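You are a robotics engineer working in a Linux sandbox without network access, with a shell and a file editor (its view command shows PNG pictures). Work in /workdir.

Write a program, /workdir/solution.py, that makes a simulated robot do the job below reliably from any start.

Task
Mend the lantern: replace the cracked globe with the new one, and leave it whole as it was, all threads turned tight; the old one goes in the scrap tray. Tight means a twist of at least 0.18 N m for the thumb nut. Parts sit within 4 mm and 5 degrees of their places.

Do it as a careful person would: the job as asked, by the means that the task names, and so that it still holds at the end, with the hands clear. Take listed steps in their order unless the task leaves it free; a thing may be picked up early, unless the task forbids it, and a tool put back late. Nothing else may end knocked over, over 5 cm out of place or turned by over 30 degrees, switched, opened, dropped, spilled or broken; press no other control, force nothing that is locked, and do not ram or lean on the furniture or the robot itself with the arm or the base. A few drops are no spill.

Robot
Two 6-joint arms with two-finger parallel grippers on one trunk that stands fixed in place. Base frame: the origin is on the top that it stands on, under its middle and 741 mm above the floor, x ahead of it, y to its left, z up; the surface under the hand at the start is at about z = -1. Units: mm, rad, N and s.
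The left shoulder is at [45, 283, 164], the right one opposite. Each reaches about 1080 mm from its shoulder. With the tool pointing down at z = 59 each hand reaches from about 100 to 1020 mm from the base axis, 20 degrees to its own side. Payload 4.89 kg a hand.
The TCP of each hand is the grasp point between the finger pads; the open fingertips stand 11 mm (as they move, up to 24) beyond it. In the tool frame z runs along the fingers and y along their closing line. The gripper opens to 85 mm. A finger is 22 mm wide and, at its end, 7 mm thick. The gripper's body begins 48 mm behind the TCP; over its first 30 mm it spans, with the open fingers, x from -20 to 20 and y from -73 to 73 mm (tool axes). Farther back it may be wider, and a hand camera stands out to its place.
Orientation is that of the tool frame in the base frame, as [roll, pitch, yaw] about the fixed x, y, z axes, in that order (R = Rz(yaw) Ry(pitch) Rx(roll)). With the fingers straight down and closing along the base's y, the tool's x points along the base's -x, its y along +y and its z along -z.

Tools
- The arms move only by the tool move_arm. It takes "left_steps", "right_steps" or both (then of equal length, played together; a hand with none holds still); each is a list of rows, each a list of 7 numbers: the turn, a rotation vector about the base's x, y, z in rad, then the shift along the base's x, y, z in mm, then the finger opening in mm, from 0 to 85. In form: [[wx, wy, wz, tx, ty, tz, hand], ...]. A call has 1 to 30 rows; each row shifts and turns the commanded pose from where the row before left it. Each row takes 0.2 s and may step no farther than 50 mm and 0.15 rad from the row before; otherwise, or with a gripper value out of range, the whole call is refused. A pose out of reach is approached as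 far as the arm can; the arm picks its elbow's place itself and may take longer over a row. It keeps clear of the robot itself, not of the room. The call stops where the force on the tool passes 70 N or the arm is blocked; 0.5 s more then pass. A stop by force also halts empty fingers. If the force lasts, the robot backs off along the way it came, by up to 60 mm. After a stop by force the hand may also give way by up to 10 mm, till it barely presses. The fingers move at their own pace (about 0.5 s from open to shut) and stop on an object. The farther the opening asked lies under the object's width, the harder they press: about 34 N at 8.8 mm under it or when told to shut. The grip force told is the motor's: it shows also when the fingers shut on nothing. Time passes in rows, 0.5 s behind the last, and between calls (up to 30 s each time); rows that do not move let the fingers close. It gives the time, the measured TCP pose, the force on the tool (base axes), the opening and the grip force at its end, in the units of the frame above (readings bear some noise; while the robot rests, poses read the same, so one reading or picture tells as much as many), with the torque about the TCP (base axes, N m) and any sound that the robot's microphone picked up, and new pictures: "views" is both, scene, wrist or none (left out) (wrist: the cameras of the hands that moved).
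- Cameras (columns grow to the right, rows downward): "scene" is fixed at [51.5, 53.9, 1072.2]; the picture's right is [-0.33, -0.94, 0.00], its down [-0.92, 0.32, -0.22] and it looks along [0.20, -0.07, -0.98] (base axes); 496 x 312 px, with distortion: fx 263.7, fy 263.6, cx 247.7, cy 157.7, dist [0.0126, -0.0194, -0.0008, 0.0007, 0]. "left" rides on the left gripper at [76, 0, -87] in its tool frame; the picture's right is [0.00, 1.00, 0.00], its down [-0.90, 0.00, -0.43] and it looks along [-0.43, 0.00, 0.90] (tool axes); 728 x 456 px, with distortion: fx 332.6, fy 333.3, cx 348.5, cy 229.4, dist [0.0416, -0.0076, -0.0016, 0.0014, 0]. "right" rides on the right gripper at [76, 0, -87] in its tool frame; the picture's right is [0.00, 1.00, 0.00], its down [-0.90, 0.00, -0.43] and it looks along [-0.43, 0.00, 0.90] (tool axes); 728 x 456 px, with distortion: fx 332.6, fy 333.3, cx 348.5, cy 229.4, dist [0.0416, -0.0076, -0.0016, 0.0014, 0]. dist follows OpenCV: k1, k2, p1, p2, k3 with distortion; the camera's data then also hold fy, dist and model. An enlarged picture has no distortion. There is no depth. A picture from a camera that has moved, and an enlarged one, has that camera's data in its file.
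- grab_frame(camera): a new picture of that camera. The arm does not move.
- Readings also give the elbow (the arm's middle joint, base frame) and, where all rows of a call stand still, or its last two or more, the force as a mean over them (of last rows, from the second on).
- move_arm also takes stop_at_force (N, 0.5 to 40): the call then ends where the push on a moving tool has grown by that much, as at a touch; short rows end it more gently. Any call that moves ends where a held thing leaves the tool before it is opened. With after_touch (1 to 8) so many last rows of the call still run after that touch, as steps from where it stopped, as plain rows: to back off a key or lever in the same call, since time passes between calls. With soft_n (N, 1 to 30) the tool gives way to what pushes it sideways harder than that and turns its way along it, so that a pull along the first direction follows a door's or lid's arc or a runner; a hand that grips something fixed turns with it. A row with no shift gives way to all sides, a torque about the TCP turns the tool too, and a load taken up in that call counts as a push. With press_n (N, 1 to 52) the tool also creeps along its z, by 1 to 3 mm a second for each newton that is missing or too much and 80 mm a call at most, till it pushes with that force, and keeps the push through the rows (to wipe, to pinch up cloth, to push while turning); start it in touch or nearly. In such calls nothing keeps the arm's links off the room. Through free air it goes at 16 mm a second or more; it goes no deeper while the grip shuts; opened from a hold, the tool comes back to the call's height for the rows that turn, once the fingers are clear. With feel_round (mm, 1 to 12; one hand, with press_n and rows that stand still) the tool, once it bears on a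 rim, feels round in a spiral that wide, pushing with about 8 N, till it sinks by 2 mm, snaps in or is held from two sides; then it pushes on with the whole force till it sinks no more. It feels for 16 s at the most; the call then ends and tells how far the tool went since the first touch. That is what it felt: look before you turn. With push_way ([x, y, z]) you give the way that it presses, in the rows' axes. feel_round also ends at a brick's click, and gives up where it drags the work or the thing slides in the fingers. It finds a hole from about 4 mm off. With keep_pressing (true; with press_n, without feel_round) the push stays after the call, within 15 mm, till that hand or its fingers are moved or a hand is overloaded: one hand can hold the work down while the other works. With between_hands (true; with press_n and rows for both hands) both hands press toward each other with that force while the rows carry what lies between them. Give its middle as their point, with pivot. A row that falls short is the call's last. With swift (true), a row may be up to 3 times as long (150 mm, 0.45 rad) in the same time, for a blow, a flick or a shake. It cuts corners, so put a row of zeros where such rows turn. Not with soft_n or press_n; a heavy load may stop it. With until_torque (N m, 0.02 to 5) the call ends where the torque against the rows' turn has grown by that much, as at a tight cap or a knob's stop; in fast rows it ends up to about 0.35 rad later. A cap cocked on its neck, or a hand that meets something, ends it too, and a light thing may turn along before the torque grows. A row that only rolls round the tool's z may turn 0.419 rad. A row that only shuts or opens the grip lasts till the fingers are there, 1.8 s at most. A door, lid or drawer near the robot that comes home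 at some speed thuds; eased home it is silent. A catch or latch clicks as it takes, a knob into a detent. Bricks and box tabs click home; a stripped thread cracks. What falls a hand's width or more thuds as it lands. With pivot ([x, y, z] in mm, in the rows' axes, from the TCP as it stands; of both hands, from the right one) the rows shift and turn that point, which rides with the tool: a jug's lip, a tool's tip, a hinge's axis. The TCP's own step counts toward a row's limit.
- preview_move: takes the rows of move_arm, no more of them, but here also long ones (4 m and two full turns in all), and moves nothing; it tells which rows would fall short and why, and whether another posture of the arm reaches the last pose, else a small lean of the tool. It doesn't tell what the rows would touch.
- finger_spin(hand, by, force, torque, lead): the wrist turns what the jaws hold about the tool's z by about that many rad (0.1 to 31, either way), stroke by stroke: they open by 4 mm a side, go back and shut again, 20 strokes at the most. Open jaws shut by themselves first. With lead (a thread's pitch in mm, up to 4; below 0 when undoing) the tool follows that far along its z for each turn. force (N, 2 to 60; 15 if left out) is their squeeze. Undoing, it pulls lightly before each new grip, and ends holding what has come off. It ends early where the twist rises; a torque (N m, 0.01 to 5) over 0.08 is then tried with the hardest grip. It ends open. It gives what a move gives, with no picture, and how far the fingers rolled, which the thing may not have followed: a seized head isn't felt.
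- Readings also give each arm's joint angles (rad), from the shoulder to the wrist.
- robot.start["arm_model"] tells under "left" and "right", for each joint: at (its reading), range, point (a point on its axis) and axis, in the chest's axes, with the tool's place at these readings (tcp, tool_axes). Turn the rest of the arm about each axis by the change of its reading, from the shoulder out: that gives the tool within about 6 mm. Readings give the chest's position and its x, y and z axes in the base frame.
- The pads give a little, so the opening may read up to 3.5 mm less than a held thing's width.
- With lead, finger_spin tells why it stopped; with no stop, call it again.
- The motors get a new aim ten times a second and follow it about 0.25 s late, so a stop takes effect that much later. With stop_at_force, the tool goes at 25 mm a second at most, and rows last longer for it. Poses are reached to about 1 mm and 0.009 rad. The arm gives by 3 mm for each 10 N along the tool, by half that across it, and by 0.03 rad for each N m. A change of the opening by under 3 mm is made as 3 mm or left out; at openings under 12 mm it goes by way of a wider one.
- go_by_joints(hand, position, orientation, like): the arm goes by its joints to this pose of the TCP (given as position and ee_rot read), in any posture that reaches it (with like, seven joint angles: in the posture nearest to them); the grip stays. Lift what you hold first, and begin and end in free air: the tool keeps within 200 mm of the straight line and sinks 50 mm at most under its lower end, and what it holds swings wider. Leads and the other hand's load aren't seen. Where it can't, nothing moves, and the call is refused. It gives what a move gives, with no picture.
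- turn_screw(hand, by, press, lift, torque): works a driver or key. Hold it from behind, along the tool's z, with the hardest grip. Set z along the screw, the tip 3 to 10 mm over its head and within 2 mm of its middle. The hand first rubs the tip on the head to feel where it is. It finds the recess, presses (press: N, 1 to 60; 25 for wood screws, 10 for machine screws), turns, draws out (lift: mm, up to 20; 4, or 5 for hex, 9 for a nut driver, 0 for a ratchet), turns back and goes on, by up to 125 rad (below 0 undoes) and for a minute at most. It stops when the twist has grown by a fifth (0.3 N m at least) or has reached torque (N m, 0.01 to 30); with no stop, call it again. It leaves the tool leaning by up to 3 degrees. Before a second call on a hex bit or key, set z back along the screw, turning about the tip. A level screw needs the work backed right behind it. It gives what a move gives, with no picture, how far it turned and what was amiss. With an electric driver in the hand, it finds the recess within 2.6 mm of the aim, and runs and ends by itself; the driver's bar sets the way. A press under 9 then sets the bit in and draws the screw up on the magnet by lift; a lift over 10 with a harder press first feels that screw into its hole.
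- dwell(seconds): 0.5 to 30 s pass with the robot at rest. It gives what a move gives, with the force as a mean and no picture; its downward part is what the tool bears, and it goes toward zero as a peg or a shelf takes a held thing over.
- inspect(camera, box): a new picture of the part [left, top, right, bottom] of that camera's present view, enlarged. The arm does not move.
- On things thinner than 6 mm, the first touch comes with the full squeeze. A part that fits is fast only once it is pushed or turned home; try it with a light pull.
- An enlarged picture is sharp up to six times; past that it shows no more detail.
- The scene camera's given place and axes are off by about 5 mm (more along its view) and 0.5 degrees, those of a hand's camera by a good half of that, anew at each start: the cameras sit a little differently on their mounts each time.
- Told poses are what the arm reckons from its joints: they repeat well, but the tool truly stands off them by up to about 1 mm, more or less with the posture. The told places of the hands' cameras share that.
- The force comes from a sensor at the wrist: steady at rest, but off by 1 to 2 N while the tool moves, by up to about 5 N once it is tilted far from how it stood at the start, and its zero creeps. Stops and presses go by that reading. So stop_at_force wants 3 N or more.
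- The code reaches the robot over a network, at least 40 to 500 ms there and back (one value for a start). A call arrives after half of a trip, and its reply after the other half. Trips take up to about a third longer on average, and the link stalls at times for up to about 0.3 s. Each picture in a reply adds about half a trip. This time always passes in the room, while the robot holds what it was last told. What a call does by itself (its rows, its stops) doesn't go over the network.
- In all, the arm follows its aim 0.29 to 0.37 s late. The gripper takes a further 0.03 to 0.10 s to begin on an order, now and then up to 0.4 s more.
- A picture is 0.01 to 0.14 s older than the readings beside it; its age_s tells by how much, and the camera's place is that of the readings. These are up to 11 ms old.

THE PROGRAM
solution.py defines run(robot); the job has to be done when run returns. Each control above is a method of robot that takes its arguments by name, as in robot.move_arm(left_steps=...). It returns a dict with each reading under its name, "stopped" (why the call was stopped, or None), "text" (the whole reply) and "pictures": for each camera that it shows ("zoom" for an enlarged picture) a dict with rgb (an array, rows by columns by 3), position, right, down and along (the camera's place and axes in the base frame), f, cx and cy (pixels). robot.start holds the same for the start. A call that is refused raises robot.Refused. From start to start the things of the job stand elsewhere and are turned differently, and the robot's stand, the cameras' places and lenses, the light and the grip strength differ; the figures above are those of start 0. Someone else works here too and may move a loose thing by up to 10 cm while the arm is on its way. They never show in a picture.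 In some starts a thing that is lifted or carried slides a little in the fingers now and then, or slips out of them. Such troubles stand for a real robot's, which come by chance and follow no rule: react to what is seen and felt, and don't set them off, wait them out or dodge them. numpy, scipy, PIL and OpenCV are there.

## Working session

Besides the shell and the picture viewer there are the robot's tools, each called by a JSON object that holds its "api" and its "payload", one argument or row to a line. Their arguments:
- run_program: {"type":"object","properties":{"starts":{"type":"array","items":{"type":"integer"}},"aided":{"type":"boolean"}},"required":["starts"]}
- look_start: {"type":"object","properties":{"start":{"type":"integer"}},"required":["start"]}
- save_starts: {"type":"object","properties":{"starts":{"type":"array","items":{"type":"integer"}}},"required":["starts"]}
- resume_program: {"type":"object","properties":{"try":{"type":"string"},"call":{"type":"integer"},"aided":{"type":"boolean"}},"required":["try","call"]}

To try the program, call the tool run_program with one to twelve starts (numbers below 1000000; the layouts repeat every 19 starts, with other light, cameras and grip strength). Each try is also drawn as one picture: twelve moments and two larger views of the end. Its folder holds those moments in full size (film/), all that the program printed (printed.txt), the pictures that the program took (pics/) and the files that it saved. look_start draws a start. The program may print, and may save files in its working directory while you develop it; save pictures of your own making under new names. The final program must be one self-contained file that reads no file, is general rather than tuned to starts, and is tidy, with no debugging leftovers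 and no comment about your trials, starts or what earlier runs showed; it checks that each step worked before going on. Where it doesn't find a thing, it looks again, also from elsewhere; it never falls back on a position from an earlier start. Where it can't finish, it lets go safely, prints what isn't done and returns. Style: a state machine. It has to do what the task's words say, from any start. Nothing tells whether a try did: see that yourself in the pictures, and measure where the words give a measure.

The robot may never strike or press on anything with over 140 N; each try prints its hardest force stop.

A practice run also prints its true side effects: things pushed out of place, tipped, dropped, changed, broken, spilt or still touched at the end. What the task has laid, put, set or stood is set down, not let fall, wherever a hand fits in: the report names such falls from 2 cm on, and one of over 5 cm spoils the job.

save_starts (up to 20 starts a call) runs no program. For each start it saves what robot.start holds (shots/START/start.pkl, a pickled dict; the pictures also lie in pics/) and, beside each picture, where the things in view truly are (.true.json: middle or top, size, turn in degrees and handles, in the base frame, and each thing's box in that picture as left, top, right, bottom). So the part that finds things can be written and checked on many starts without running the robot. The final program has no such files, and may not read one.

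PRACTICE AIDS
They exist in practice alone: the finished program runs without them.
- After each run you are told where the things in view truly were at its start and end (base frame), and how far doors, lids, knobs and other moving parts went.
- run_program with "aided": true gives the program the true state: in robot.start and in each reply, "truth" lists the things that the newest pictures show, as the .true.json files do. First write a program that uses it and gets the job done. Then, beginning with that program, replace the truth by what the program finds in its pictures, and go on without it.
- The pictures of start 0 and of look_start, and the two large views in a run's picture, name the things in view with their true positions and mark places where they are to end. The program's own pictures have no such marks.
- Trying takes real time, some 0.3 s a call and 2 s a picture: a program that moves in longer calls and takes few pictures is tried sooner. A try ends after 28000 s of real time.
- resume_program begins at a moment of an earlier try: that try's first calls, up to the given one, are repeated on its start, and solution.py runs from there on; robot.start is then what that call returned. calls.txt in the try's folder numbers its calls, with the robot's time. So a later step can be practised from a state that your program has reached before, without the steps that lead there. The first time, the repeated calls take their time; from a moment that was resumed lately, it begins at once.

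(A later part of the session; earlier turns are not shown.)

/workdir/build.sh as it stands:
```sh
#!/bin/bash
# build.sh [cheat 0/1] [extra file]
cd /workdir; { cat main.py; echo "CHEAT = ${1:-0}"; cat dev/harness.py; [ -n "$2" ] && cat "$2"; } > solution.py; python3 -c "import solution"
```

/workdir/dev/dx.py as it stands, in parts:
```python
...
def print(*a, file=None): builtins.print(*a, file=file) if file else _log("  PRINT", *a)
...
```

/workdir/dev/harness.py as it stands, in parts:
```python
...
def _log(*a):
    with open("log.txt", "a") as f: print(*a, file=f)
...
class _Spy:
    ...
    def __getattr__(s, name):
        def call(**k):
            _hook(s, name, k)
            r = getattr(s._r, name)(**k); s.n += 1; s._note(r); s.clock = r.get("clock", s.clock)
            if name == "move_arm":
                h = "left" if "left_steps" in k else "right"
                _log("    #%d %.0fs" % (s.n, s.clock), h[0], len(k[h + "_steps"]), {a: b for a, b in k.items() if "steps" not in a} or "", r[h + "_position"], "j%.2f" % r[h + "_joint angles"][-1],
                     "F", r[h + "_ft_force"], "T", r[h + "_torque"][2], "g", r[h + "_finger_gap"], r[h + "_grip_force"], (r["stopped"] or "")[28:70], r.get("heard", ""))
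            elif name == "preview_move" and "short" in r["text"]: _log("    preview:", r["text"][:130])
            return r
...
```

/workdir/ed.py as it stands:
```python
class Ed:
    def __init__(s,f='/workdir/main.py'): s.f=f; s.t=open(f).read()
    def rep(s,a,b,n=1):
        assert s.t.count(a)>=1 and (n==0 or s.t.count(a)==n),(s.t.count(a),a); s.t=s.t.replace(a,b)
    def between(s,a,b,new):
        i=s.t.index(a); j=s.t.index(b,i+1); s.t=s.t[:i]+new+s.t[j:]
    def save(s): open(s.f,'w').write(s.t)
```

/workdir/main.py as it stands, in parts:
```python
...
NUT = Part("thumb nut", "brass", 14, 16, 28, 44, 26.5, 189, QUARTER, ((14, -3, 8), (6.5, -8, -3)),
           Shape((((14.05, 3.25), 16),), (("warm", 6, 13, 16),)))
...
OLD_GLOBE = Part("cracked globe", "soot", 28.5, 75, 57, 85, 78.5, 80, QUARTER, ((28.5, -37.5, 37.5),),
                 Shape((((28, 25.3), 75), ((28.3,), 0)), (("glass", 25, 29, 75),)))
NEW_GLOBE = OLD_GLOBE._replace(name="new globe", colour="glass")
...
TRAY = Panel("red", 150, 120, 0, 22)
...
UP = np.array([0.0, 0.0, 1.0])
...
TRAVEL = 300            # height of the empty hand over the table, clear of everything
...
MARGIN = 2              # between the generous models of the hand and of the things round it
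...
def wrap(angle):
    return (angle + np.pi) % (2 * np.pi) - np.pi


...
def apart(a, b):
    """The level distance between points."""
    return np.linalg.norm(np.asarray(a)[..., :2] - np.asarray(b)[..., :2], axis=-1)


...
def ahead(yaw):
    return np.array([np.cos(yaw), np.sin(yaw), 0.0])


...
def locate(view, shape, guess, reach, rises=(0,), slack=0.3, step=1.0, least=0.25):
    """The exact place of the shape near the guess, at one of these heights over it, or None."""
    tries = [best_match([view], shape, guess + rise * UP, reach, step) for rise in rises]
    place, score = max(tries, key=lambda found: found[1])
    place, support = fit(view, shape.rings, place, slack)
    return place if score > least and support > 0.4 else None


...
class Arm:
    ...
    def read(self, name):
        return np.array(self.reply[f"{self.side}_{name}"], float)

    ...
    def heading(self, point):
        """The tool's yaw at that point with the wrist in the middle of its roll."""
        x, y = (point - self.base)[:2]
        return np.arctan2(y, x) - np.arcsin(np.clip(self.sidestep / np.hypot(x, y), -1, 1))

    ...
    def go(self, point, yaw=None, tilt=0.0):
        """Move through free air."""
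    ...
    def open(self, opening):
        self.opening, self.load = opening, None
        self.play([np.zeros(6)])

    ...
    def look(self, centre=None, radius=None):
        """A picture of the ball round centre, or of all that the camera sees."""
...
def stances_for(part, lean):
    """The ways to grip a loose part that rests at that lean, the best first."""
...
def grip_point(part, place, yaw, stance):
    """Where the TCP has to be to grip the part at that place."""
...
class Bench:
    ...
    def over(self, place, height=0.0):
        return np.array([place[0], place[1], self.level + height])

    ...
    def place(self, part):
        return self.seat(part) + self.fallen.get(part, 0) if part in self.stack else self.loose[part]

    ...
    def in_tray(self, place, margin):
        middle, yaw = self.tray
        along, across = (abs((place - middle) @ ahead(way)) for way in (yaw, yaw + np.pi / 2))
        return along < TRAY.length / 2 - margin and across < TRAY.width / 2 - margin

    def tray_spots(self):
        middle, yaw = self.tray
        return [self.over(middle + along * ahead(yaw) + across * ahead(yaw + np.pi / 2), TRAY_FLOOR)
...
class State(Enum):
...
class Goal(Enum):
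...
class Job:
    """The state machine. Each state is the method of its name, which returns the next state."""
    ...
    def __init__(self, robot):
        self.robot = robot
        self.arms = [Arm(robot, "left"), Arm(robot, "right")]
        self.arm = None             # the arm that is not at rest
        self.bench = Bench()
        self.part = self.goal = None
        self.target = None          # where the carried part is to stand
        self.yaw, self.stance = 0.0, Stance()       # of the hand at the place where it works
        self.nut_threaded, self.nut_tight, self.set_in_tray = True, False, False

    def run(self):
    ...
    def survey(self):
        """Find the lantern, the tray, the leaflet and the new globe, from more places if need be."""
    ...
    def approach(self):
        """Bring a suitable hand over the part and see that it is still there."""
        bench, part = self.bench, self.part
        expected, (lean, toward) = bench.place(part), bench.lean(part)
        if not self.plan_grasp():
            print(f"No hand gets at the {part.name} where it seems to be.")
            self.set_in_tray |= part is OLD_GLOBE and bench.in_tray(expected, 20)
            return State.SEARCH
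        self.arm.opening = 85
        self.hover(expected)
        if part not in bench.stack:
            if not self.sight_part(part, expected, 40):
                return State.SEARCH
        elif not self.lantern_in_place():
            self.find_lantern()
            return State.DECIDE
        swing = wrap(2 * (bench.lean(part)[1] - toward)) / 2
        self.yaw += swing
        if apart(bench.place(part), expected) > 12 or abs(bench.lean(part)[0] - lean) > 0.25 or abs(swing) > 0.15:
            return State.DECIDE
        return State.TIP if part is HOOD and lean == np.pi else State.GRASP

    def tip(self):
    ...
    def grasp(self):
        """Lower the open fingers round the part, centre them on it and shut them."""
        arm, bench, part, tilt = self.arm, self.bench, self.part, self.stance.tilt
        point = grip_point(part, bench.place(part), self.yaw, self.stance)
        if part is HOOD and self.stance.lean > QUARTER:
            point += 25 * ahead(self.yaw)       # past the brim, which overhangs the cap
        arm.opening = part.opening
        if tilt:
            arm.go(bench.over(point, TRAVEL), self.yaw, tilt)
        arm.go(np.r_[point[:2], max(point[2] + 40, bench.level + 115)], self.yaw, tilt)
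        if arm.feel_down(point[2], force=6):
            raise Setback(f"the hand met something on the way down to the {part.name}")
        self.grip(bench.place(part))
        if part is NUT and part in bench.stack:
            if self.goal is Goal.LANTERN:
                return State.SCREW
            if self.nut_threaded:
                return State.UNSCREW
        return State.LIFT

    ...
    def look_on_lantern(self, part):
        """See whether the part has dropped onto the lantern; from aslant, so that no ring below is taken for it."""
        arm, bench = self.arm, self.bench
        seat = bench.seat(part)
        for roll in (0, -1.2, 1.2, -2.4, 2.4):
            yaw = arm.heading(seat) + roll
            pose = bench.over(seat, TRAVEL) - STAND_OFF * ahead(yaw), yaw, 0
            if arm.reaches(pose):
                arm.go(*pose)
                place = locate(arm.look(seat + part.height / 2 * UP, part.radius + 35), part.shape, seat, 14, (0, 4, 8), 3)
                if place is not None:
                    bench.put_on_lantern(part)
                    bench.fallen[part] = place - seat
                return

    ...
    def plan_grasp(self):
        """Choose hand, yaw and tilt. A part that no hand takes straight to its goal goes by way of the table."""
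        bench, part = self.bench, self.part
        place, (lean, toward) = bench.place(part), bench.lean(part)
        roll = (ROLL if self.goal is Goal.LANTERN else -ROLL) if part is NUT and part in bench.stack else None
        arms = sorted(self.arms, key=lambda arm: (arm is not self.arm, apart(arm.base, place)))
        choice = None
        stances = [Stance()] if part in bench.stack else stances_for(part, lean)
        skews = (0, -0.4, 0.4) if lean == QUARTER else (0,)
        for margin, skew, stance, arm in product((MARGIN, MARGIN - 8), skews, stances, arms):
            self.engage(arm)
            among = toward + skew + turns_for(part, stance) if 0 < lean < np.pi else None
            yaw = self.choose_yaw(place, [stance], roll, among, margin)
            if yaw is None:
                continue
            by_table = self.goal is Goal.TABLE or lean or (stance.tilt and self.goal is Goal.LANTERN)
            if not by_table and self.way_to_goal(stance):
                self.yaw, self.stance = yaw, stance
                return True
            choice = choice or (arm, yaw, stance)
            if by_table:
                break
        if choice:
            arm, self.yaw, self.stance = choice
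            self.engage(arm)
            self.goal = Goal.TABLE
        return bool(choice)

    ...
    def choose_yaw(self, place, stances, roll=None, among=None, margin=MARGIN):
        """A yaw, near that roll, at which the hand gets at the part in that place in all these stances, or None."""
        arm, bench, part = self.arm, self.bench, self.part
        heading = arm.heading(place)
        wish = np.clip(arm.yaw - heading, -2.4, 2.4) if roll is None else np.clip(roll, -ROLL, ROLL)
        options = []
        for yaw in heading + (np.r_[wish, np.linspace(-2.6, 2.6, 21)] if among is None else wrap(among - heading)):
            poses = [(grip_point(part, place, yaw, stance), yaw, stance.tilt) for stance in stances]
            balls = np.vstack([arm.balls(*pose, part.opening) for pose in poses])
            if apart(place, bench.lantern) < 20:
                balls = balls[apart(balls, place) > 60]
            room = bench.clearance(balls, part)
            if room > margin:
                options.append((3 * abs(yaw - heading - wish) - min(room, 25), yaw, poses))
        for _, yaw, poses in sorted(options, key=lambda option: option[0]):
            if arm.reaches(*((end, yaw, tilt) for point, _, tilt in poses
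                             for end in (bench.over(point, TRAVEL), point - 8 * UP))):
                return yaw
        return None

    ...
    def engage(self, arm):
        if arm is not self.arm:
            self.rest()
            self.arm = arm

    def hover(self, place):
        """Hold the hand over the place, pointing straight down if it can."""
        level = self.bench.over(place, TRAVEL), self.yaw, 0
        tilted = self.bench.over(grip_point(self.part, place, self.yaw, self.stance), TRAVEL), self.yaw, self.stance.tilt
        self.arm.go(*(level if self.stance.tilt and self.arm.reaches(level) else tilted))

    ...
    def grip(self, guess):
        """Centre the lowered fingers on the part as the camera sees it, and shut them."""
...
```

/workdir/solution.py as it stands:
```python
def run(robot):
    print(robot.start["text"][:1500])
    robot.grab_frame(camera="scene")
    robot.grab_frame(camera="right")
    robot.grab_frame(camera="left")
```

```bash
cd /workdir; cat > e17.py <<'EOF'
from ed import Ed
e=Ed()
e.rep('''        self.nut_threaded, self.nut_tight, self.set_in_tray = True, False, False
''','''        self.tried = []             # the ways (place, arm, stance, yaw) in which the part has not been got hold of
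        self.nut_threaded, self.nut_tight, self.set_in_tray = True, False, False
''')
e.rep('''            self.set_in_tray |= part is OLD_GLOBE and bench.in_tray(expected, 20)
            return State.SEARCH
        self.arm.opening = 85
''','''            self.set_in_tray |= part is OLD_GLOBE and bench.in_tray(expected, 20)
            self.tried.clear()
            return State.SEARCH
        self.tried.append((expected, self.arm, self.stance, self.yaw))
        self.arm.opening = 85
''')
e.rep('''abs(swing) > 0.15:
            return State.DECIDE
''','''abs(swing) > 0.15:
            self.tried.pop()
            return State.DECIDE
''')
e.rep('''        self.grip(bench.place(part))
        if part is NUT''','''        self.grip(bench.place(part))
        self.tried.clear()
        if part is NUT''')
e.rep('''product((MARGIN, MARGIN - 8), skews''','''product((MARGIN, MARGIN - 7, MARGIN - 14), skews''')
e.rep('''        options = []
        for yaw in heading''','''        vain = [yaw for where, *way, yaw in self.tried if apart(where, place) < 12 and way == [arm, stances[0]]]
        options = []
        for yaw in heading''')
e.rep('''            if room > margin:
                options.append((3 * abs(yaw - heading - wish) - min(room, 25), yaw, poses))''',
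'''            if room > margin and all(abs(wrap(yaw - other)) > 0.9 for other in vain):
                options.append((3 * abs(yaw - heading - wish) - min(4 * room, room, 25), yaw, poses))''')
e.save()
e=Ed('dev/harness.py')
e.rep('''            elif name == "preview_move"''','''                for l in r["text"].splitlines():
                    if "leant" in l: _log("  LEANT", l)
            elif name == "preview_move"''')
e.save()
EOF
python3 e17.py; ./build.sh 0; awk 'length>120{print FILENAME": "FNR": "length}' main.py; python3 -c "import ast;ast.parse(open('solution.py').read())"; du -sh runs; df -h . | tail -1
```

```text
main.py: 746: 125
main.py: 1277: 123
main.py: 1390: 121
5.8G	runs
/dev/vda        252G  7.3G   74G   9% /
```

```bash
cd /workdir; cat > e18.py <<'EOF'
from ed import Ed
e=Ed()
e.rep('''        middle, yaw = self.tray
        for u in np.linspace(-1, 1, 11):
            for a, b in ((u, -1), (u, 1), (-1, u), (1, u)):
                x, y, _ = middle + a * (TRAY.length / 2 - 3) * ahead(yaw) + b * (TRAY.width / 2 - 3) * ahead(yaw + np.pi / 2)
''','''        middle, yaw = self.tray
        along, across = (TRAY.length / 2 - 3) * ahead(yaw), (TRAY.width / 2 - 3) * ahead(yaw + np.pi / 2)
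        for u in np.linspace(-1, 1, 11):
            for a, b in ((u, -1), (u, 1), (-1, u), (1, u)):
                x, y, _ = middle + a * along + b * across
''')
e.rep('''                place = locate(arm.look(seat + part.height / 2 * UP, part.radius + 35), part.shape, seat, 14, (0, 4, 8), 3)
''','''                view = arm.look(seat + part.height / 2 * UP, part.radius + 35)
                place = locate(view, part.shape, seat, 14, (0, 4, 8), slack=3)
''')
e.rep('''        level = self.bench.over(place, TRAVEL), self.yaw, 0
        tilted = self.bench.over(grip_point(self.part, place, self.yaw, self.stance), TRAVEL), self.yaw, self.stance.tilt
''','''        point = grip_point(self.part, place, self.yaw, self.stance)
        level = self.bench.over(place, TRAVEL), self.yaw, 0
        tilted = self.bench.over(point, TRAVEL), self.yaw, self.stance.tilt
''')
e.save()
EOF
python3 e18.py; sed -i 's#yaw + np.pi / 2#yaw + QUARTER#g' main.py; grep -n "np.pi / 2" main.py; ./build.sh 0; awk 'length>120{print FILENAME": "FNR": "length}' main.py; python3 -c "import ast;ast.parse(open('solution.py').read())"; tail -5 solution.py | cut -c1-150
```

```text
29:QUARTER = np.pi / 2
Arm.follow_aim = _fa2
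def run(robot):
    spy = _Spy(robot); job = _JOB[0] = Job(spy); job.now = "init"; job.run(); _after(job)
    if _T: _log("YAW0", _Y0)
    if _T: _log("END", [(n, x.get("centre"), x.get("tilt"), x["yaw"]) for n, x in _T.items()])
```

{"api": "run_program", "payload": {
  "starts": [200],
  "aided": true
}}

```text
start 200: the program ran to its end; ended at 588 s after 307 calls; force stops 0; side effects: none; picture: runs/035_start200/film.png
truly, at the start (base frame, mm): hire lantern middle [368.0, -61.0, 93.0], turned -103.0 degrees; new globe middle [221.0, -178.0, 29.0], turned -173.0 degrees; lantern hood middle [368.0, -61.0, 163.0], turned -103.0 degrees; thumb nut middle [368.0, -61.0, 188.0], turned -103.0 degrees; cracked globe middle [368.0, -61.0, 109.0], turned -103.0 degrees; scrap tray inside top [336.0, 151.0, -5.0], turned -100.0 degrees; lantern leaflet middle [547.0, -81.0, 124.0], turned -98.0 degrees
truly, at the end (base frame, mm): hire lantern middle [367.0, -61.0, 93.0], turned -102.0 degrees; new globe middle [367.0, -61.0, 109.0], turned -173.0 degrees; lantern hood middle [366.0, -61.0, 163.0], turned -102.0 degrees; thumb nut middle [367.0, -61.0, 188.0], turned -50.0 degrees; cracked globe middle [336.0, 150.0, 33.0], turned -102.0 degrees; scrap tray inside top [336.0, 151.0, -5.0], turned -100.0 degrees
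The thumb nut withstands 0.28 N m.
Done: the lantern has its new globe and the cracked one is in the scrap tray.
```

{"api": "run_program", "payload": {
  "starts": [201,202,203,204,205,206,207,208,209,210,211,212],
  "aided": true
}}

```text
start 201: the program ran to its end; ended at 592 s after 302 calls; force stops 0; side effects: none; picture: runs/036_start201/film.png
truly, at the start (base frame, mm): hire lantern middle [269.0, 121.0, 99.0], turned -101.0 degrees; new globe middle [333.0, -30.0, 35.0], turned -52.0 degrees; lantern hood middle [269.0, 121.0, 170.0], turned -101.0 degrees; thumb nut middle [269.0, 121.0, 195.0], turned -101.0 degrees; scrap tray inside top [293.0, 292.0, 2.0], turned -89.0 degrees; lantern leaflet middle [598.0, 89.0, 130.0], turned -68.0 degrees
truly, at the end (base frame, mm): hire lantern middle [269.0, 121.0, 99.0], turned -101.0 degrees; new globe middle [270.0, 121.0, 115.0], turned -53.0 degrees; lantern hood middle [270.0, 121.0, 169.0], turned -109.0 degrees; thumb nut middle [269.0, 121.0, 194.0], turned -25.0 degrees; cracked globe middle [292.0, 292.0, 39.0], turned -101.0 degrees; scrap tray inside top [293.0, 292.0, 2.0], turned -89.0 degrees
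The thumb nut withstands 0.31 N m.
Done: the lantern has its new globe and the cracked one is in the scrap tray.

start 202: the program ran to its end; ended at 518 s after 309 calls; force stops 0; side effects: none; picture: runs/036_start202/film.png
truly, at the start (base frame, mm): hire lantern middle [330.0, -117.0, 95.0], turned -106.0 degrees; new globe middle [348.0, -302.0, 31.0], turned 84.0 degrees; lantern hood middle [330.0, -117.0, 165.0], turned -106.0 degrees; thumb nut middle [330.0, -117.0, 190.0], turned -106.0 degrees; cracked globe middle [330.0, -117.0, 111.0], turned -106.0 degrees; enamel mug middle [703.0, -636.0, 33.0], turned -86.0 degrees; lantern leaflet middle [636.0, -250.0, 126.0], turned -106.0 degrees; scrap tray middle [310.0, 99.0, 8.0], turned -92.0 degrees
truly, at the end (base frame, mm): hire lantern middle [330.0, -117.0, 95.0], turned -107.0 degrees; new globe middle [331.0, -117.0, 111.0], turned 83.0 degrees; lantern hood middle [330.0, -117.0, 165.0], turned -106.0 degrees; thumb nut middle [330.0, -117.0, 190.0], turned -40.0 degrees; cracked globe middle [311.0, 99.0, 35.0], turned -106.0 degrees; scrap tray inside top [310.0, 99.0, -3.0], turned -92.0 degrees
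The thumb nut withstands 0.28 N m.
Done: the lantern has its new globe and the cracked one is in the scrap tray.

start 203: the program ran to its end; ended at 601 s after 331 calls; force stops 0; side effects: none; picture: runs/036_start203/film.png
truly, at the start (base frame, mm): hire lantern middle [294.0, 56.0, 98.0], turned -168.0 degrees; new globe middle [270.0, -110.0, 34.0], turned -31.0 degrees; lantern hood middle [294.0, 56.0, 169.0], turned -168.0 degrees; thumb nut middle [294.0, 56.0, 194.0], turned -168.0 degrees; scrap tray inside top [341.0, 252.0, 1.0], turned -99.0 degrees; lantern leaflet middle [637.0, -67.0, 129.0], turned -88.0 degrees
truly, at the end (base frame, mm): hire lantern middle [291.0, 55.0, 98.0], turned -163.0 degrees; new globe middle [292.0, 55.0, 114.0], turned -31.0 degrees; lantern hood middle [291.0, 55.0, 168.0], turned -165.0 degrees; thumb nut middle [291.0, 55.0, 193.0], turned -8.0 degrees; cracked globe middle [340.0, 252.0, 38.0], turned -163.0 degrees; scrap tray inside top [341.0, 252.0, 1.0], turned -99.0 degrees
Setback: the hood is not between the fingers.
The thumb nut withstands 0.28 N m.
Done: the lantern has its new globe and the cracked one is in the scrap tray.

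start 204: the program ran to its end; ended at 527 s after 333 calls; force stops 0; side effects: none; picture: runs/036_start204/film.png
truly, at the start (base frame, mm): hire lantern middle [245.0, -16.0, 98.0], turned -136.0 degrees; new globe middle [193.0, -225.0, 34.0], turned -95.0 degrees; lantern hood middle [245.0, -16.0, 169.0], turned -136.0 degrees; thumb nut middle [245.0, -16.0, 194.0], turned -136.0 degrees; cracked globe middle [245.0, -16.0, 114.0], turned -136.0 degrees; scrap tray inside top [310.0, 155.0, 1.0], turned -104.0 degrees; lantern leaflet middle [475.0, -192.0, 129.0], turned -97.0 degrees; scrap tray middle [310.0, 155.0, 12.0], turned -104.0 degrees
truly, at the end (base frame, mm): hire lantern middle [245.0, -17.0, 98.0], turned -136.0 degrees; new globe middle [245.0, -17.0, 114.0], turned -96.0 degrees; lantern hood middle [244.0, -17.0, 168.0], turned -135.0 degrees; thumb nut middle [245.0, -17.0, 193.0], turned 45.0 degrees; cracked globe middle [309.0, 156.0, 38.0], turned -135.0 degrees; scrap tray inside top [310.0, 155.0, 1.0], turned -104.0 degrees
Setback: the hood is not between the fingers.
The thumb nut withstands 0.33 N m.
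Done: the lantern has its new globe and the cracked one is in the scrap tray.

start 205: the program ran to its end; ended at 577 s after 313 calls; force stops 0; side effects: none; picture: runs/036_start205/film.png
truly, at the start (base frame, mm): hire lantern middle [332.0, 147.0, 96.0], turned -72.0 degrees; new globe middle [109.0, -118.0, 32.0], turned 43.0 degrees; lantern hood middle [332.0, 147.0, 167.0], turned -72.0 degrees; thumb nut middle [332.0, 147.0, 192.0], turned -72.0 degrees; cracked globe middle [332.0, 147.0, 112.0], turned -72.0 degrees; scrap tray inside top [154.0, 96.0, -1.0], turned 103.0 degrees; lantern leaflet middle [574.0, 135.0, 127.0], turned -66.0 degrees
truly, at the end (base frame, mm): hire lantern middle [332.0, 147.0, 96.0], turned -70.0 degrees; new globe middle [333.0, 147.0, 112.0], turned 43.0 degrees; lantern hood middle [332.0, 147.0, 166.0], turned -71.0 degrees; thumb nut middle [332.0, 147.0, 191.0], turned 107.0 degrees; cracked globe middle [154.0, 96.0, 36.0], turned -69.0 degrees; scrap tray inside top [154.0, 96.0, -1.0], turned 103.0 degrees
The thumb nut withstands 0.29 N m.
Done: the lantern has its new globe and the cracked one is in the scrap tray.

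start 206: the program ran to its end; ended at 647 s after 312 calls; force stops 0; side effects: none; picture: runs/036_start206/film.png
truly, at the start (base frame, mm): hire lantern middle [358.0, -83.0, 99.0], turned -71.0 degrees; new globe middle [157.0, -194.0, 35.0], turned -43.0 degrees; lantern hood middle [358.0, -83.0, 169.0], turned -71.0 degrees; thumb nut middle [358.0, -83.0, 194.0], turned -71.0 degrees; cracked globe middle [358.0, -83.0, 115.0], turned -71.0 degrees; scrap tray inside top [318.0, 216.0, 1.0], turned -104.0 degrees; lantern leaflet middle [600.0, -158.0, 130.0], turned -101.0 degrees
truly, at the end (base frame, mm): hire lantern middle [357.0, -83.0, 99.0], turned -70.0 degrees; new globe middle [359.0, -84.0, 115.0], turned -43.0 degrees; lantern hood middle [357.0, -83.0, 169.0], turned -69.0 degrees; thumb nut middle [357.0, -83.0, 194.0], turned -5.0 degrees; cracked globe middle [317.0, 217.0, 39.0], turned -69.0 degrees; scrap tray inside top [318.0, 216.0, 1.0], turned -104.0 degrees
The thumb nut withstands 0.32 N m.
Done: the lantern has its new globe and the cracked one is in the scrap tray.

start 207: the program ran to its end; ended at 591 s after 331 calls; force stops 0; side effects: none; picture: runs/036_start207/film.png
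truly, at the start (base frame, mm): hire lantern middle [427.0, -56.0, 92.0], turned -108.0 degrees; new globe middle [329.0, 103.0, 28.0], turned 108.0 degrees; lantern hood middle [427.0, -56.0, 163.0], turned -108.0 degrees; thumb nut middle [427.0, -56.0, 188.0], turned -108.0 degrees; cracked globe middle [427.0, -56.0, 108.0], turned -108.0 degrees; scrap tray inside top [297.0, 252.0, -5.0], turned -92.0 degrees; lantern leaflet middle [623.0, -13.0, 124.0], turned -95.0 degrees; scrap tray middle [297.0, 252.0, 6.0], turned -92.0 degrees
truly, at the end (base frame, mm): hire lantern middle [426.0, -56.0, 92.0], turned -108.0 degrees; new globe middle [427.0, -57.0, 108.0], turned 112.0 degrees; lantern hood middle [426.0, -56.0, 163.0], turned -111.0 degrees; thumb nut middle [426.0, -56.0, 188.0], turned 64.0 degrees; cracked globe middle [296.0, 253.0, 32.0], turned -108.0 degrees; scrap tray inside top [297.0, 252.0, -5.0], turned -92.0 degrees
Setback: the hood slipped out of the fingers.
The thumb nut withstands 0.32 N m.
Done: the lantern has its new globe and the cracked one is in the scrap tray.

start 208: the program ran to its end; ended at 622 s after 374 calls; force stops 0; side effects: none; picture: runs/036_start208/film.png
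truly, at the start (base frame, mm): hire lantern middle [248.0, -97.0, 93.0], turned -162.0 degrees; new globe middle [282.0, -364.0, 29.0], turned 34.0 degrees; lantern hood middle [248.0, -97.0, 163.0], turned -162.0 degrees; thumb nut middle [248.0, -97.0, 188.0], turned -162.0 degrees; cracked globe middle [248.0, -97.0, 109.0], turned -162.0 degrees; lantern leaflet middle [464.0, 10.0, 124.0], turned -83.0 degrees
truly, at the end (base frame, mm): hire lantern middle [248.0, -97.0, 93.0], turned -161.0 degrees; new globe middle [248.0, -97.0, 109.0], turned 37.0 degrees; lantern hood middle [249.0, -97.0, 163.0], turned -161.0 degrees; thumb nut middle [248.0, -97.0, 188.0], turned -18.0 degrees; cracked globe middle [227.0, 118.0, 33.0], turned -158.0 degrees; scrap tray inside top [227.0, 119.0, -5.0], turned -91.0 degrees
Setback: the cracked globe slipped out of the fingers.
The thumb nut withstands 0.31 N m.
Done: the lantern has its new globe and the cracked one is in the scrap tray.

start 209: the program ran to its end; ended at 587 s after 354 calls; force stops 0; side effects: none; picture: runs/036_start209/film.png
truly, at the start (base frame, mm): hire lantern middle [175.0, 16.0, 92.0], turned -162.0 degrees; new globe middle [149.0, -140.0, 28.0], turned -3.0 degrees; lantern hood middle [175.0, 16.0, 162.0], turned -162.0 degrees; thumb nut middle [175.0, 16.0, 187.0], turned -162.0 degrees; scrap tray inside top [302.0, 171.0, -6.0], turned -101.0 degrees; lantern leaflet middle [559.0, -100.0, 123.0], turned -106.0 degrees
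truly, at the end (base frame, mm): hire lantern middle [172.0, 16.0, 92.0], turned -163.0 degrees; new globe middle [172.0, 16.0, 108.0], turned -6.0 degrees; lantern hood middle [172.0, 16.0, 162.0], turned -162.0 degrees; thumb nut middle [172.0, 16.0, 187.0], turned -53.0 degrees; cracked globe middle [302.0, 172.0, 32.0], turned -159.0 degrees; scrap tray inside top [302.0, 171.0, -6.0], turned -101.0 degrees
Setback: the new globe is not between the fingers.
The thumb nut withstands 0.34 N m.
Done: the lantern has its new globe and the cracked one is in the scrap tray.

start 210: the program ran to its end; ended at 636 s after 340 calls; force stops 0; side effects: none; picture: runs/036_start210/film.png
truly, at the start (base frame, mm): hire lantern middle [394.0, -97.0, 100.0], turned -143.0 degrees; new globe middle [169.0, -38.0, 36.0], turned -151.0 degrees; lantern hood middle [394.0, -97.0, 170.0], turned -143.0 degrees; thumb nut middle [394.0, -97.0, 195.0], turned -143.0 degrees; cracked globe middle [394.0, -97.0, 116.0], turned -143.0 degrees; scrap tray inside top [319.0, 242.0, 2.0], turned -95.0 degrees; lantern leaflet middle [658.0, 25.0, 131.0], turned -84.0 degrees
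truly, at the end (base frame, mm): hire lantern middle [395.0, -97.0, 100.0], turned -146.0 degrees; new globe middle [396.0, -98.0, 116.0], turned -155.0 degrees; lantern hood middle [395.0, -98.0, 170.0], turned -146.0 degrees; thumb nut middle [395.0, -97.0, 195.0], turned 34.0 degrees; cracked globe middle [320.0, 242.0, 40.0], turned -141.0 degrees; scrap tray inside top [319.0, 242.0, 2.0], turned -95.0 degrees
Setback: the hood is not between the fingers.
The thumb nut withstands 0.28 N m.
Done: the lantern has its new globe and the cracked one is in the scrap tray.

start 211: the program ran to its end; ended at 553 s after 357 calls; force stops 0; side effects: none; picture: runs/036_start211/film.png
truly, at the start (base frame, mm): hire lantern middle [195.0, 64.0, 95.0], turned -129.0 degrees; new globe middle [96.0, -190.0, 31.0], turned -146.0 degrees; lantern hood middle [195.0, 64.0, 166.0], turned -129.0 degrees; thumb nut middle [195.0, 64.0, 191.0], turned -129.0 degrees; cracked globe middle [195.0, 64.0, 111.0], turned -129.0 degrees; scrap tray inside top [274.0, 269.0, -2.0], turned -98.0 degrees; lantern leaflet middle [482.0, 62.0, 126.0], turned -115.0 degrees
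truly, at the end (base frame, mm): hire lantern middle [194.0, 63.0, 95.0], turned -128.0 degrees; new globe middle [194.0, 63.0, 111.0], turned -146.0 degrees; lantern hood middle [194.0, 64.0, 165.0], turned -128.0 degrees; thumb nut middle [194.0, 63.0, 190.0], turned 63.0 degrees; cracked globe middle [275.0, 270.0, 35.0], turned -128.0 degrees; scrap tray inside top [274.0, 269.0, -2.0], turned -98.0 degrees
Setback: the thumb nut is not between the fingers.
The thumb nut withstands 0.31 N m.
Done: the lantern has its new globe and the cracked one is in the scrap tray.

start 212: the program ran to its end; ended at 491 s after 319 calls; force stops 0; side effects: none; picture: runs/036_start212/film.png
truly, at the start (base frame, mm): hire lantern middle [165.0, -57.0, 93.0], turned -112.0 degrees; new globe middle [360.0, -10.0, 29.0], turned 65.0 degrees; lantern hood middle [165.0, -57.0, 163.0], turned -112.0 degrees; thumb nut middle [165.0, -57.0, 188.0], turned -112.0 degrees; cracked globe middle [165.0, -57.0, 109.0], turned -112.0 degrees; scrap tray inside top [313.0, 241.0, -5.0], turned -98.0 degrees; lantern leaflet middle [624.0, 72.0, 124.0], turned -109.0 degrees; scrap tray middle [313.0, 241.0, 6.0], turned -98.0 degrees
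truly, at the end (base frame, mm): hire lantern middle [163.0, -58.0, 93.0], turned -110.0 degrees; new globe middle [164.0, -58.0, 109.0], turned 65.0 degrees; lantern hood middle [164.0, -58.0, 163.0], turned -110.0 degrees; thumb nut middle [163.0, -58.0, 188.0], turned -112.0 degrees; cracked globe middle [315.0, 242.0, 33.0], turned -109.0 degrees; scrap tray inside top [313.0, 241.0, -5.0], turned -98.0 degrees
The thumb nut withstands 0.29 N m.
Done: the lantern has its new globe and the cracked one is in the scrap tray.
```

```bash
cd /workdir; cp main.py main_v4.py; grep -c LEANT runs/03[56]*/log.txt | grep -v ":0"; grep -h "WRONG" runs/03[56]*/log.txt | cut -c1-160; grep -h "NONE" runs/03[56]*/log.txt | grep -v " search " | cut -c1-130; grep -h "^SEED\|^ROUNDS" runs/033_start4/solution.py; cat mkt.sh; cat dev/torture.py
```

```text
  LOC v042 grasp hood score 0.03 support 0.46 NONE [150.3 175.9  -3.5] err [72.3 70.9 -0.5]
  LOC v042 grasp hood score 0.03 support 0.71 NONE [ 298.3 -163.9   -3.5] err [76.3 59.1 -0.5]
  LOC v037 grasp new globe score 0.06 support 0.31 NONE [ 147.  -146.3  -10.2] err [67.  49.7 -0.7]
  LOC v042 grasp hood score 0.02 support 0.50 NONE [ 440.6 -277.4   -1.8] err [ 98.6 -14.4   0.2]
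  LOC v047 grasp thumb nut score 0.20 support 0.50 NONE [ 203.4 -119.2   -6.4] err [30.4 77.8 -0.4]
SEED=1; ROUNDS=(4,3,4,4); KINDS=["lantern","tray","intray","leaflet","lantern","base"]; TILTS=[0.5,0.9]
#!/bin/bash
cd /workdir; { echo "$1"; cat dev/torture.py; } > dev/dx.py; ./build.sh 0 dev/dx.py && echo built
# drop each part again and again near obstacles
import builtins
def print(*a, file=None): builtins.print(*a, file=file) if file else _log("  PRINT", *a)
class _Next(Exception): pass
def run(robot):
    spy = _Spy(robot); job = _JOB[0] = Job(spy); job.now = "init"; b = job.bench
    rng = np.random.default_rng(int(spy.start["pictures"]["left"]["rgb"].sum()) + SEED)
    todo = [[p, n] for p, n in zip((NUT, HOOD, OLD_GLOBE, NEW_GLOBE), ROUNDS)]; out = []
    def decide():
        job.part, job.goal = todo[0][0], Goal.TABLE
        if todo[0][1] < 0:
            todo.pop(0)
            return State.DECIDE if todo else State.DONE
        return State.APPROACH
    job.decide = decide
    carry = job.carry
    def dropper():
        arm, part = job.arm, job.part
        if b.lean(part)[0] or job.stance.tilt: return carry()
        if out and out[-1][-1] == "?": out[-1] = out[-1][:-1] + "ok#%d" % spy.n
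        todo[0][1] -= 1
        if todo[0][1] < 0: return carry()
        for _ in range(200):
            kind = rng.choice(KINDS); a = rng.uniform(-np.pi, np.pi); d = rng.uniform(15, 70) + part.radius
            c, r = {"lantern": (b.lantern, 57), "tray": (b.tray[0], 75), "intray": (b.tray[0], -d), "leaflet": (b.leaflet[0], 75), "pole": (np.zeros(3), 80), "base": (np.array([60, 420 * rng.choice([-1, 1]), 0]), 130)}[kind]
            p = b.over(c + (r + d) * ahead(a)); z = rng.uniform(60, 200) + part.grip
            if kind != "intray" and b.highest_between(p, p, part) > 0: continue
            yaw = arm.heading(p) + rng.uniform(-2.4, 2.4); tilt = rng.choice(TILTS) * rng.choice([-1, 1]); q = b.over(p, z)
            if p[0] > 60 and b.clearance(arm.balls(q, yaw, tilt, 85), part) > 30 and arm.reaches((b.over(p, 320), yaw, tilt), (q, yaw, tilt), (q - 20 * ahead(a), yaw, tilt)): break
        arm.go(b.over(p, 330), yaw, tilt); arm.go(q, yaw, tilt)
        _log("  INJECT", part.name, kind, tilt, q); out.append("%s %s #%d ?" % (part.name, kind, spy.n))
        arm.opening = 85; arm.play([np.r_[0, 0, 0, -7 * ahead(a)]] * 3); arm.load = None; spy.dwell(seconds=3)
        b.loose[part] = b.over(arm.point); job.survey = lambda: State.RECOVER; raise _Next
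    job.carry = dropper
    def give_up(f):
        x = _T[_NAME[job.part.name]]; out[-1] = out[-1][:-1] + "FAIL %s %s %s" % (f, x["centre"], x.get("tilt"))
        Job.give_up(job, f); todo.pop(0); b.loose.pop(job.part, None); job.survey = lambda: State.DECIDE; raise _Next
    job.give_up = give_up
    while todo:
        try: job.run()
        except _Next: pass
    for o in out: _log("OUT", o)
    builtins.print(sum("ok" in o for o in out), "of", len(out), [o for o in out if "FAIL" in o])
```

```bash
cd /workdir; cat > dev/reach.py <<'EOF'
def run(robot):
    global ELBOW_ROOM
    spy = _Spy(robot); job = _JOB[0] = Job(spy); job.now = "init"; b = job.bench
    job.survey(); b.loose.clear(); b.lantern = np.array([450., 0, 0]); b.tray = (np.array([400., 300, 0]), 0); job.part = NEW_GLOBE
    for arm in job.arms:
        job.engage(arm); arm.go(np.array([300., 0, 420]), arm.heading(np.array([300., 0, 420])))
        for ELBOW_ROOM in (600, 9999) if arm.side == "right" else (600,):
            print(arm.side, ELBOW_ROOM, list(range(-90, -331, -40)))
            for x in (0, 40, 80, 120):
                row = []
                for y in range(-90, -331, -40):
                    row.append(next(("%4.1f" % s.tilt for s in stances_for(NEW_GLOBE, 0) if job.choose_yaw(b.over((x, y)), [s]) is not None), "  --"))
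                print("%4d" % x, *row)
EOF
./build.sh 0 dev/reach.py; tail -3 solution.py | cut -c1-100
```

```text
                for y in range(-90, -331, -40):
                    row.append(next(("%4.1f" % s.tilt for s in stances_for(NEW_GLOBE, 0) if job.choo
                print("%4d" % x, *row)
```

{"api": "run_program", "payload": {
  "starts": [200],
  "aided": true
}}

```text
start 200: the program ran to its end; ended at 778 s after 2195 calls; force stops 0; side effects: none; picture: runs/037_start200/film.png
truly, at the start (base frame, mm): hire lantern middle [368.0, -61.0, 93.0], turned -103.0 degrees; new globe middle [221.0, -178.0, 29.0], turned -173.0 degrees; lantern hood middle [368.0, -61.0, 163.0], turned -103.0 degrees; thumb nut middle [368.0, -61.0, 188.0], turned -103.0 degrees; cracked globe middle [368.0, -61.0, 109.0], turned -103.0 degrees; scrap tray inside top [336.0, 151.0, -5.0], turned -100.0 degrees; lantern leaflet middle [547.0, -81.0, 124.0], turned -98.0 degrees
truly, at the end (base frame, mm): hire lantern middle [368.0, -61.0, 93.0], turned -103.0 degrees; new globe middle [221.0, -178.0, 29.0], turned -173.0 degrees; lantern hood middle [368.0, -61.0, 163.0], turned -103.0 degrees; thumb nut middle [368.0, -61.0, 188.0], turned -103.0 degrees; cracked globe middle [368.0, -61.0, 109.0], turned -103.0 degrees; scrap tray inside top [336.0, 151.0, -5.0], turned -100.0 degrees; lantern leaflet middle [547.0, -81.0, 124.0], turned -98.0 degrees; scrap tray middle [336.0, 151.0, 6.0], turned -100.0 degrees
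left 600 [-90, -130, -170, -210, -250, -290, -330]
   0 -0.3 -0.3  0.0  0.0  0.6   --   --
  40  0.0  0.0  0.0  0.0  0.3   --   --
  80  0.0  0.0  0.0  0.0  0.0  0.3   --
 120  0.0  0.0  0.0  0.0  0.0  0.0  0.3
right 600 [-90, -130, -170, -210, -250, -290, -330]
   0  0.0 -0.3 -0.3 -0.6 -0.6   --   --
  40  0.0 -0.3 -0.3 -0.6 -0.6   --   --
  80  0.0 -0.3 -0.3 -0.3 -0.6   --   --
 120  0.0  0.0 -0.3 -0.3 -0.3 -0.6   --
right 9999 [-90, -130, -170, -210, -250, -290, -330]
   0  0.0  0.0  0.0  0.0 -0.3 -0.6   --
  40  0.0  0.0  0.0  0.0 -0.3 -0.6   --
  80  0.0  0.0  0.0  0.0 -0.3 -0.6   --
 120  0.0  0.0  0.0  0.0 -0.3 -0.6   --
```

```bash
cd /workdir; cat > dev/awk.py <<'EOF'
def run(robot):
    spy = _Spy(robot); job = _JOB[0] = Job(spy); job.now = "init"; b = job.bench
    todo = []
    for spot, side in (((5, -170), 0), ((5, -125), 1), ((40, -240), 1), ((80, -285), 0), ((30, -100), 0), ((20, 180), 0), ((60, 240), 1)):
        todo += [(spot, None), (None, side)]
    free = b.free_spots; cur = [None]
    def spots(part, arms):
        if cur[0] and cur[0][0]: yield b.over(cur[0][0])
        yield from free(part, arms)
    b.free_spots = spots
    def decide():
        job.part, job.goal = NEW_GLOBE, Goal.TABLE
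        if cur[0] is None:
            if not todo: return State.DONE
            cur[0] = todo.pop(0)
            if cur[0][1] is not None: job.engage(job.arms[cur[0][1]]); return State.SEARCH
        return State.APPROACH
    job.decide = decide
    let_go = job.let_go
    def lg():
        print(cur[0], job.arm.side, job.stance.tilt, job.target, spy.n); cur[0] = None; return let_go()
    job.let_go = lg
    job.PATIENCE = 40
    job.run()
EOF
./build.sh 0 dev/awk.py; tail -3 solution.py | cut -c1-100
```

```text
    job.let_go = lg
    job.PATIENCE = 40
    job.run()
```

{"api": "run_program", "payload": {
  "starts": [4],
  "aided": true
}}

```text
start 4: the program ran to its end; ended at 699 s after 425 calls; force stops 0; side effects: none; picture: runs/038_start4/film.png
truly, at the start (base frame, mm): hire lantern middle [274.0, -41.0, 98.0], turned -142.0 degrees; new globe middle [220.0, -255.0, 34.0], turned 0.0 degrees; lantern hood middle [274.0, -41.0, 168.0], turned -142.0 degrees; thumb nut middle [274.0, -41.0, 193.0], turned -142.0 degrees; cracked globe middle [274.0, -41.0, 114.0], turned -142.0 degrees; scrap tray inside top [213.0, 146.0, 0.0], turned -82.0 degrees; lantern leaflet middle [584.0, -112.0, 129.0], turned -87.0 degrees
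truly, at the end (base frame, mm): hire lantern middle [274.0, -41.0, 98.0], turned -142.0 degrees; new globe middle [335.0, -220.0, 34.0], turned 21.0 degrees; lantern hood middle [274.0, -41.0, 168.0], turned -142.0 degrees; thumb nut middle [274.0, -41.0, 193.0], turned -142.0 degrees; cracked globe middle [274.0, -41.0, 114.0], turned -142.0 degrees; scrap tray inside top [213.0, 146.0, 0.0], turned -82.0 degrees; lantern leaflet middle [584.0, -112.0, 129.0], turned -87.0 degrees
((5, -170), None) right 0 [ 335.  -220.    -3.3] 77
(None, 0) left 0 [ 335.  -220.    -3.3] 106
((5, -125), None) left 0 [ 335.  -220.    -3.3] 145
(None, 1) right 0 [ 335.  -220.    -3.3] 174
((40, -240), None) right 0 [ 335.  -220.    -3.3] 191
(None, 1) right 0 [ 335.  -220.    -3.3] 217
((80, -285), None) right 0 [ 335.  -220.    -3.3] 255
(None, 0) left 0 [ 335.  -220.    -3.3] 284
((30, -100), None) left 0 [  30.  -100.    -3.3] 304
(None, 0) left 0 [ 335.  -220.    -3.3] 333
((20, 180), None) left 0 [ 335.  -220.    -3.3] 350
(None, 0) left 0 [ 335.  -220.    -3.3] 377
((60, 240), None) left 0 [ 335.  -220.    -3.3] 393
(None, 1) right 0 [ 335.  -220.    -3.3] 422
```

```bash
cd /workdir; cat > dev/awk.py <<'EOF'
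def run(robot):
    spy = _Spy(robot); job = _JOB[0] = Job(spy); job.now = "init"; b = job.bench
    todo = []
    for spot in ((5, -175), (40, -210), (120, -290), (80, -250), (5, 190), (50, 130), (80, 250)):
        far = int(spot[1] > 0)
        todo += [(spot, far), (None, 1 - far)]
    free = b.free_spots; cur = [None]; both = job.arms
    def spots(part, arms):
        if cur[0] and cur[0][0]: yield b.over(cur[0][0])
        yield from free(part, both)
    b.free_spots = spots
    def decide():
        job.part, job.goal = NEW_GLOBE, Goal.TABLE
        if cur[0] is None:
            if not todo: return State.DONE
            cur[0] = todo.pop(0)
        return State.APPROACH
    job.decide = decide
    plan = job.plan_grasp
    def pg():
        job.arms = [both[cur[0][1]]]; ok = plan(); job.arms = both
        return ok or plan()
    job.plan_grasp = pg
    let_go = job.let_go
    def lg():
        print(cur[0], job.arm.side, job.stance.tilt, job.target, spy.n); cur[0] = None; return let_go()
    job.let_go = lg
    job.PATIENCE = 40
    job.run()
EOF
./build.sh 0 dev/awk.py; tail -3 solution.py | cut -c1-100
```

```text
    job.let_go = lg
    job.PATIENCE = 40
    job.run()
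```

{"api": "run_program", "payload": {
  "starts": [4],
  "aided": true
}}

```text
start 4: the program ran to its end; ended at 948 s after 778 calls; force stops 0; side effects: none; picture: runs/039_start4/film.png
truly, at the start (base frame, mm): hire lantern middle [274.0, -41.0, 98.0], turned -142.0 degrees; new globe middle [220.0, -255.0, 34.0], turned 0.0 degrees; lantern hood middle [274.0, -41.0, 168.0], turned -142.0 degrees; thumb nut middle [274.0, -41.0, 193.0], turned -142.0 degrees; cracked globe middle [274.0, -41.0, 114.0], turned -142.0 degrees; scrap tray inside top [213.0, 146.0, 0.0], turned -82.0 degrees; lantern leaflet middle [584.0, -112.0, 129.0], turned -87.0 degrees
truly, at the end (base frame, mm): hire lantern middle [274.0, -41.0, 98.0], turned -142.0 degrees; new globe middle [335.0, -219.0, 34.0], turned -7.0 degrees; lantern hood middle [274.0, -41.0, 168.0], turned -142.0 degrees; thumb nut middle [274.0, -41.0, 193.0], turned -142.0 degrees; cracked globe middle [274.0, -41.0, 114.0], turned -142.0 degrees; scrap tray inside top [213.0, 146.0, 0.0], turned -82.0 degrees; lantern leaflet middle [584.0, -112.0, 129.0], turned -87.0 degrees
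((5, -175), 0) left 0 [   5.  -175.    -3.2] 80
(None, 1) right -0.6 [ 335.  -220.    -3.2] 100
((40, -210), 0) left 0 [  40.  -210.    -3.2] 123
(None, 1) right -0.6 [ 335.  -220.    -3.2] 154
((120, -290), 0) left 0 [ 120.  -290.    -3.2] 179
(None, 1) left 0 [ 335.  -220.    -3.2] 562
((80, -250), 0) left 0 [  80.  -250.    -3.2] 580
(None, 1) right -0.6 [ 335.  -220.    -3.2] 621
((5, 190), 1) right 0 [  5.  190.   -3.2] 640
(None, 0) left -0.6 [ 335.  -220.    -3.2] 664
((50, 130), 1) right 0 [ 50.  130.   -3.2] 685
(None, 0) left -0.3 [ 335.  -220.    -3.2] 705
((80, 250), 1) right 0 [ 80.  250.   -3.2] 728
(None, 0) left -0.6 [ 335.  -220.    -3.2] 773
```

```bash
cd /workdir; grep -c "LEANT" runs/039_start4/log.txt; ./mkt.sh 'SEED=1; ROUNDS=(4,3,4,4); KINDS=["lantern","tray","intray","leaflet","lantern","base"]; TILTS=[0.5,0.9]'
```

```text
0
built
```

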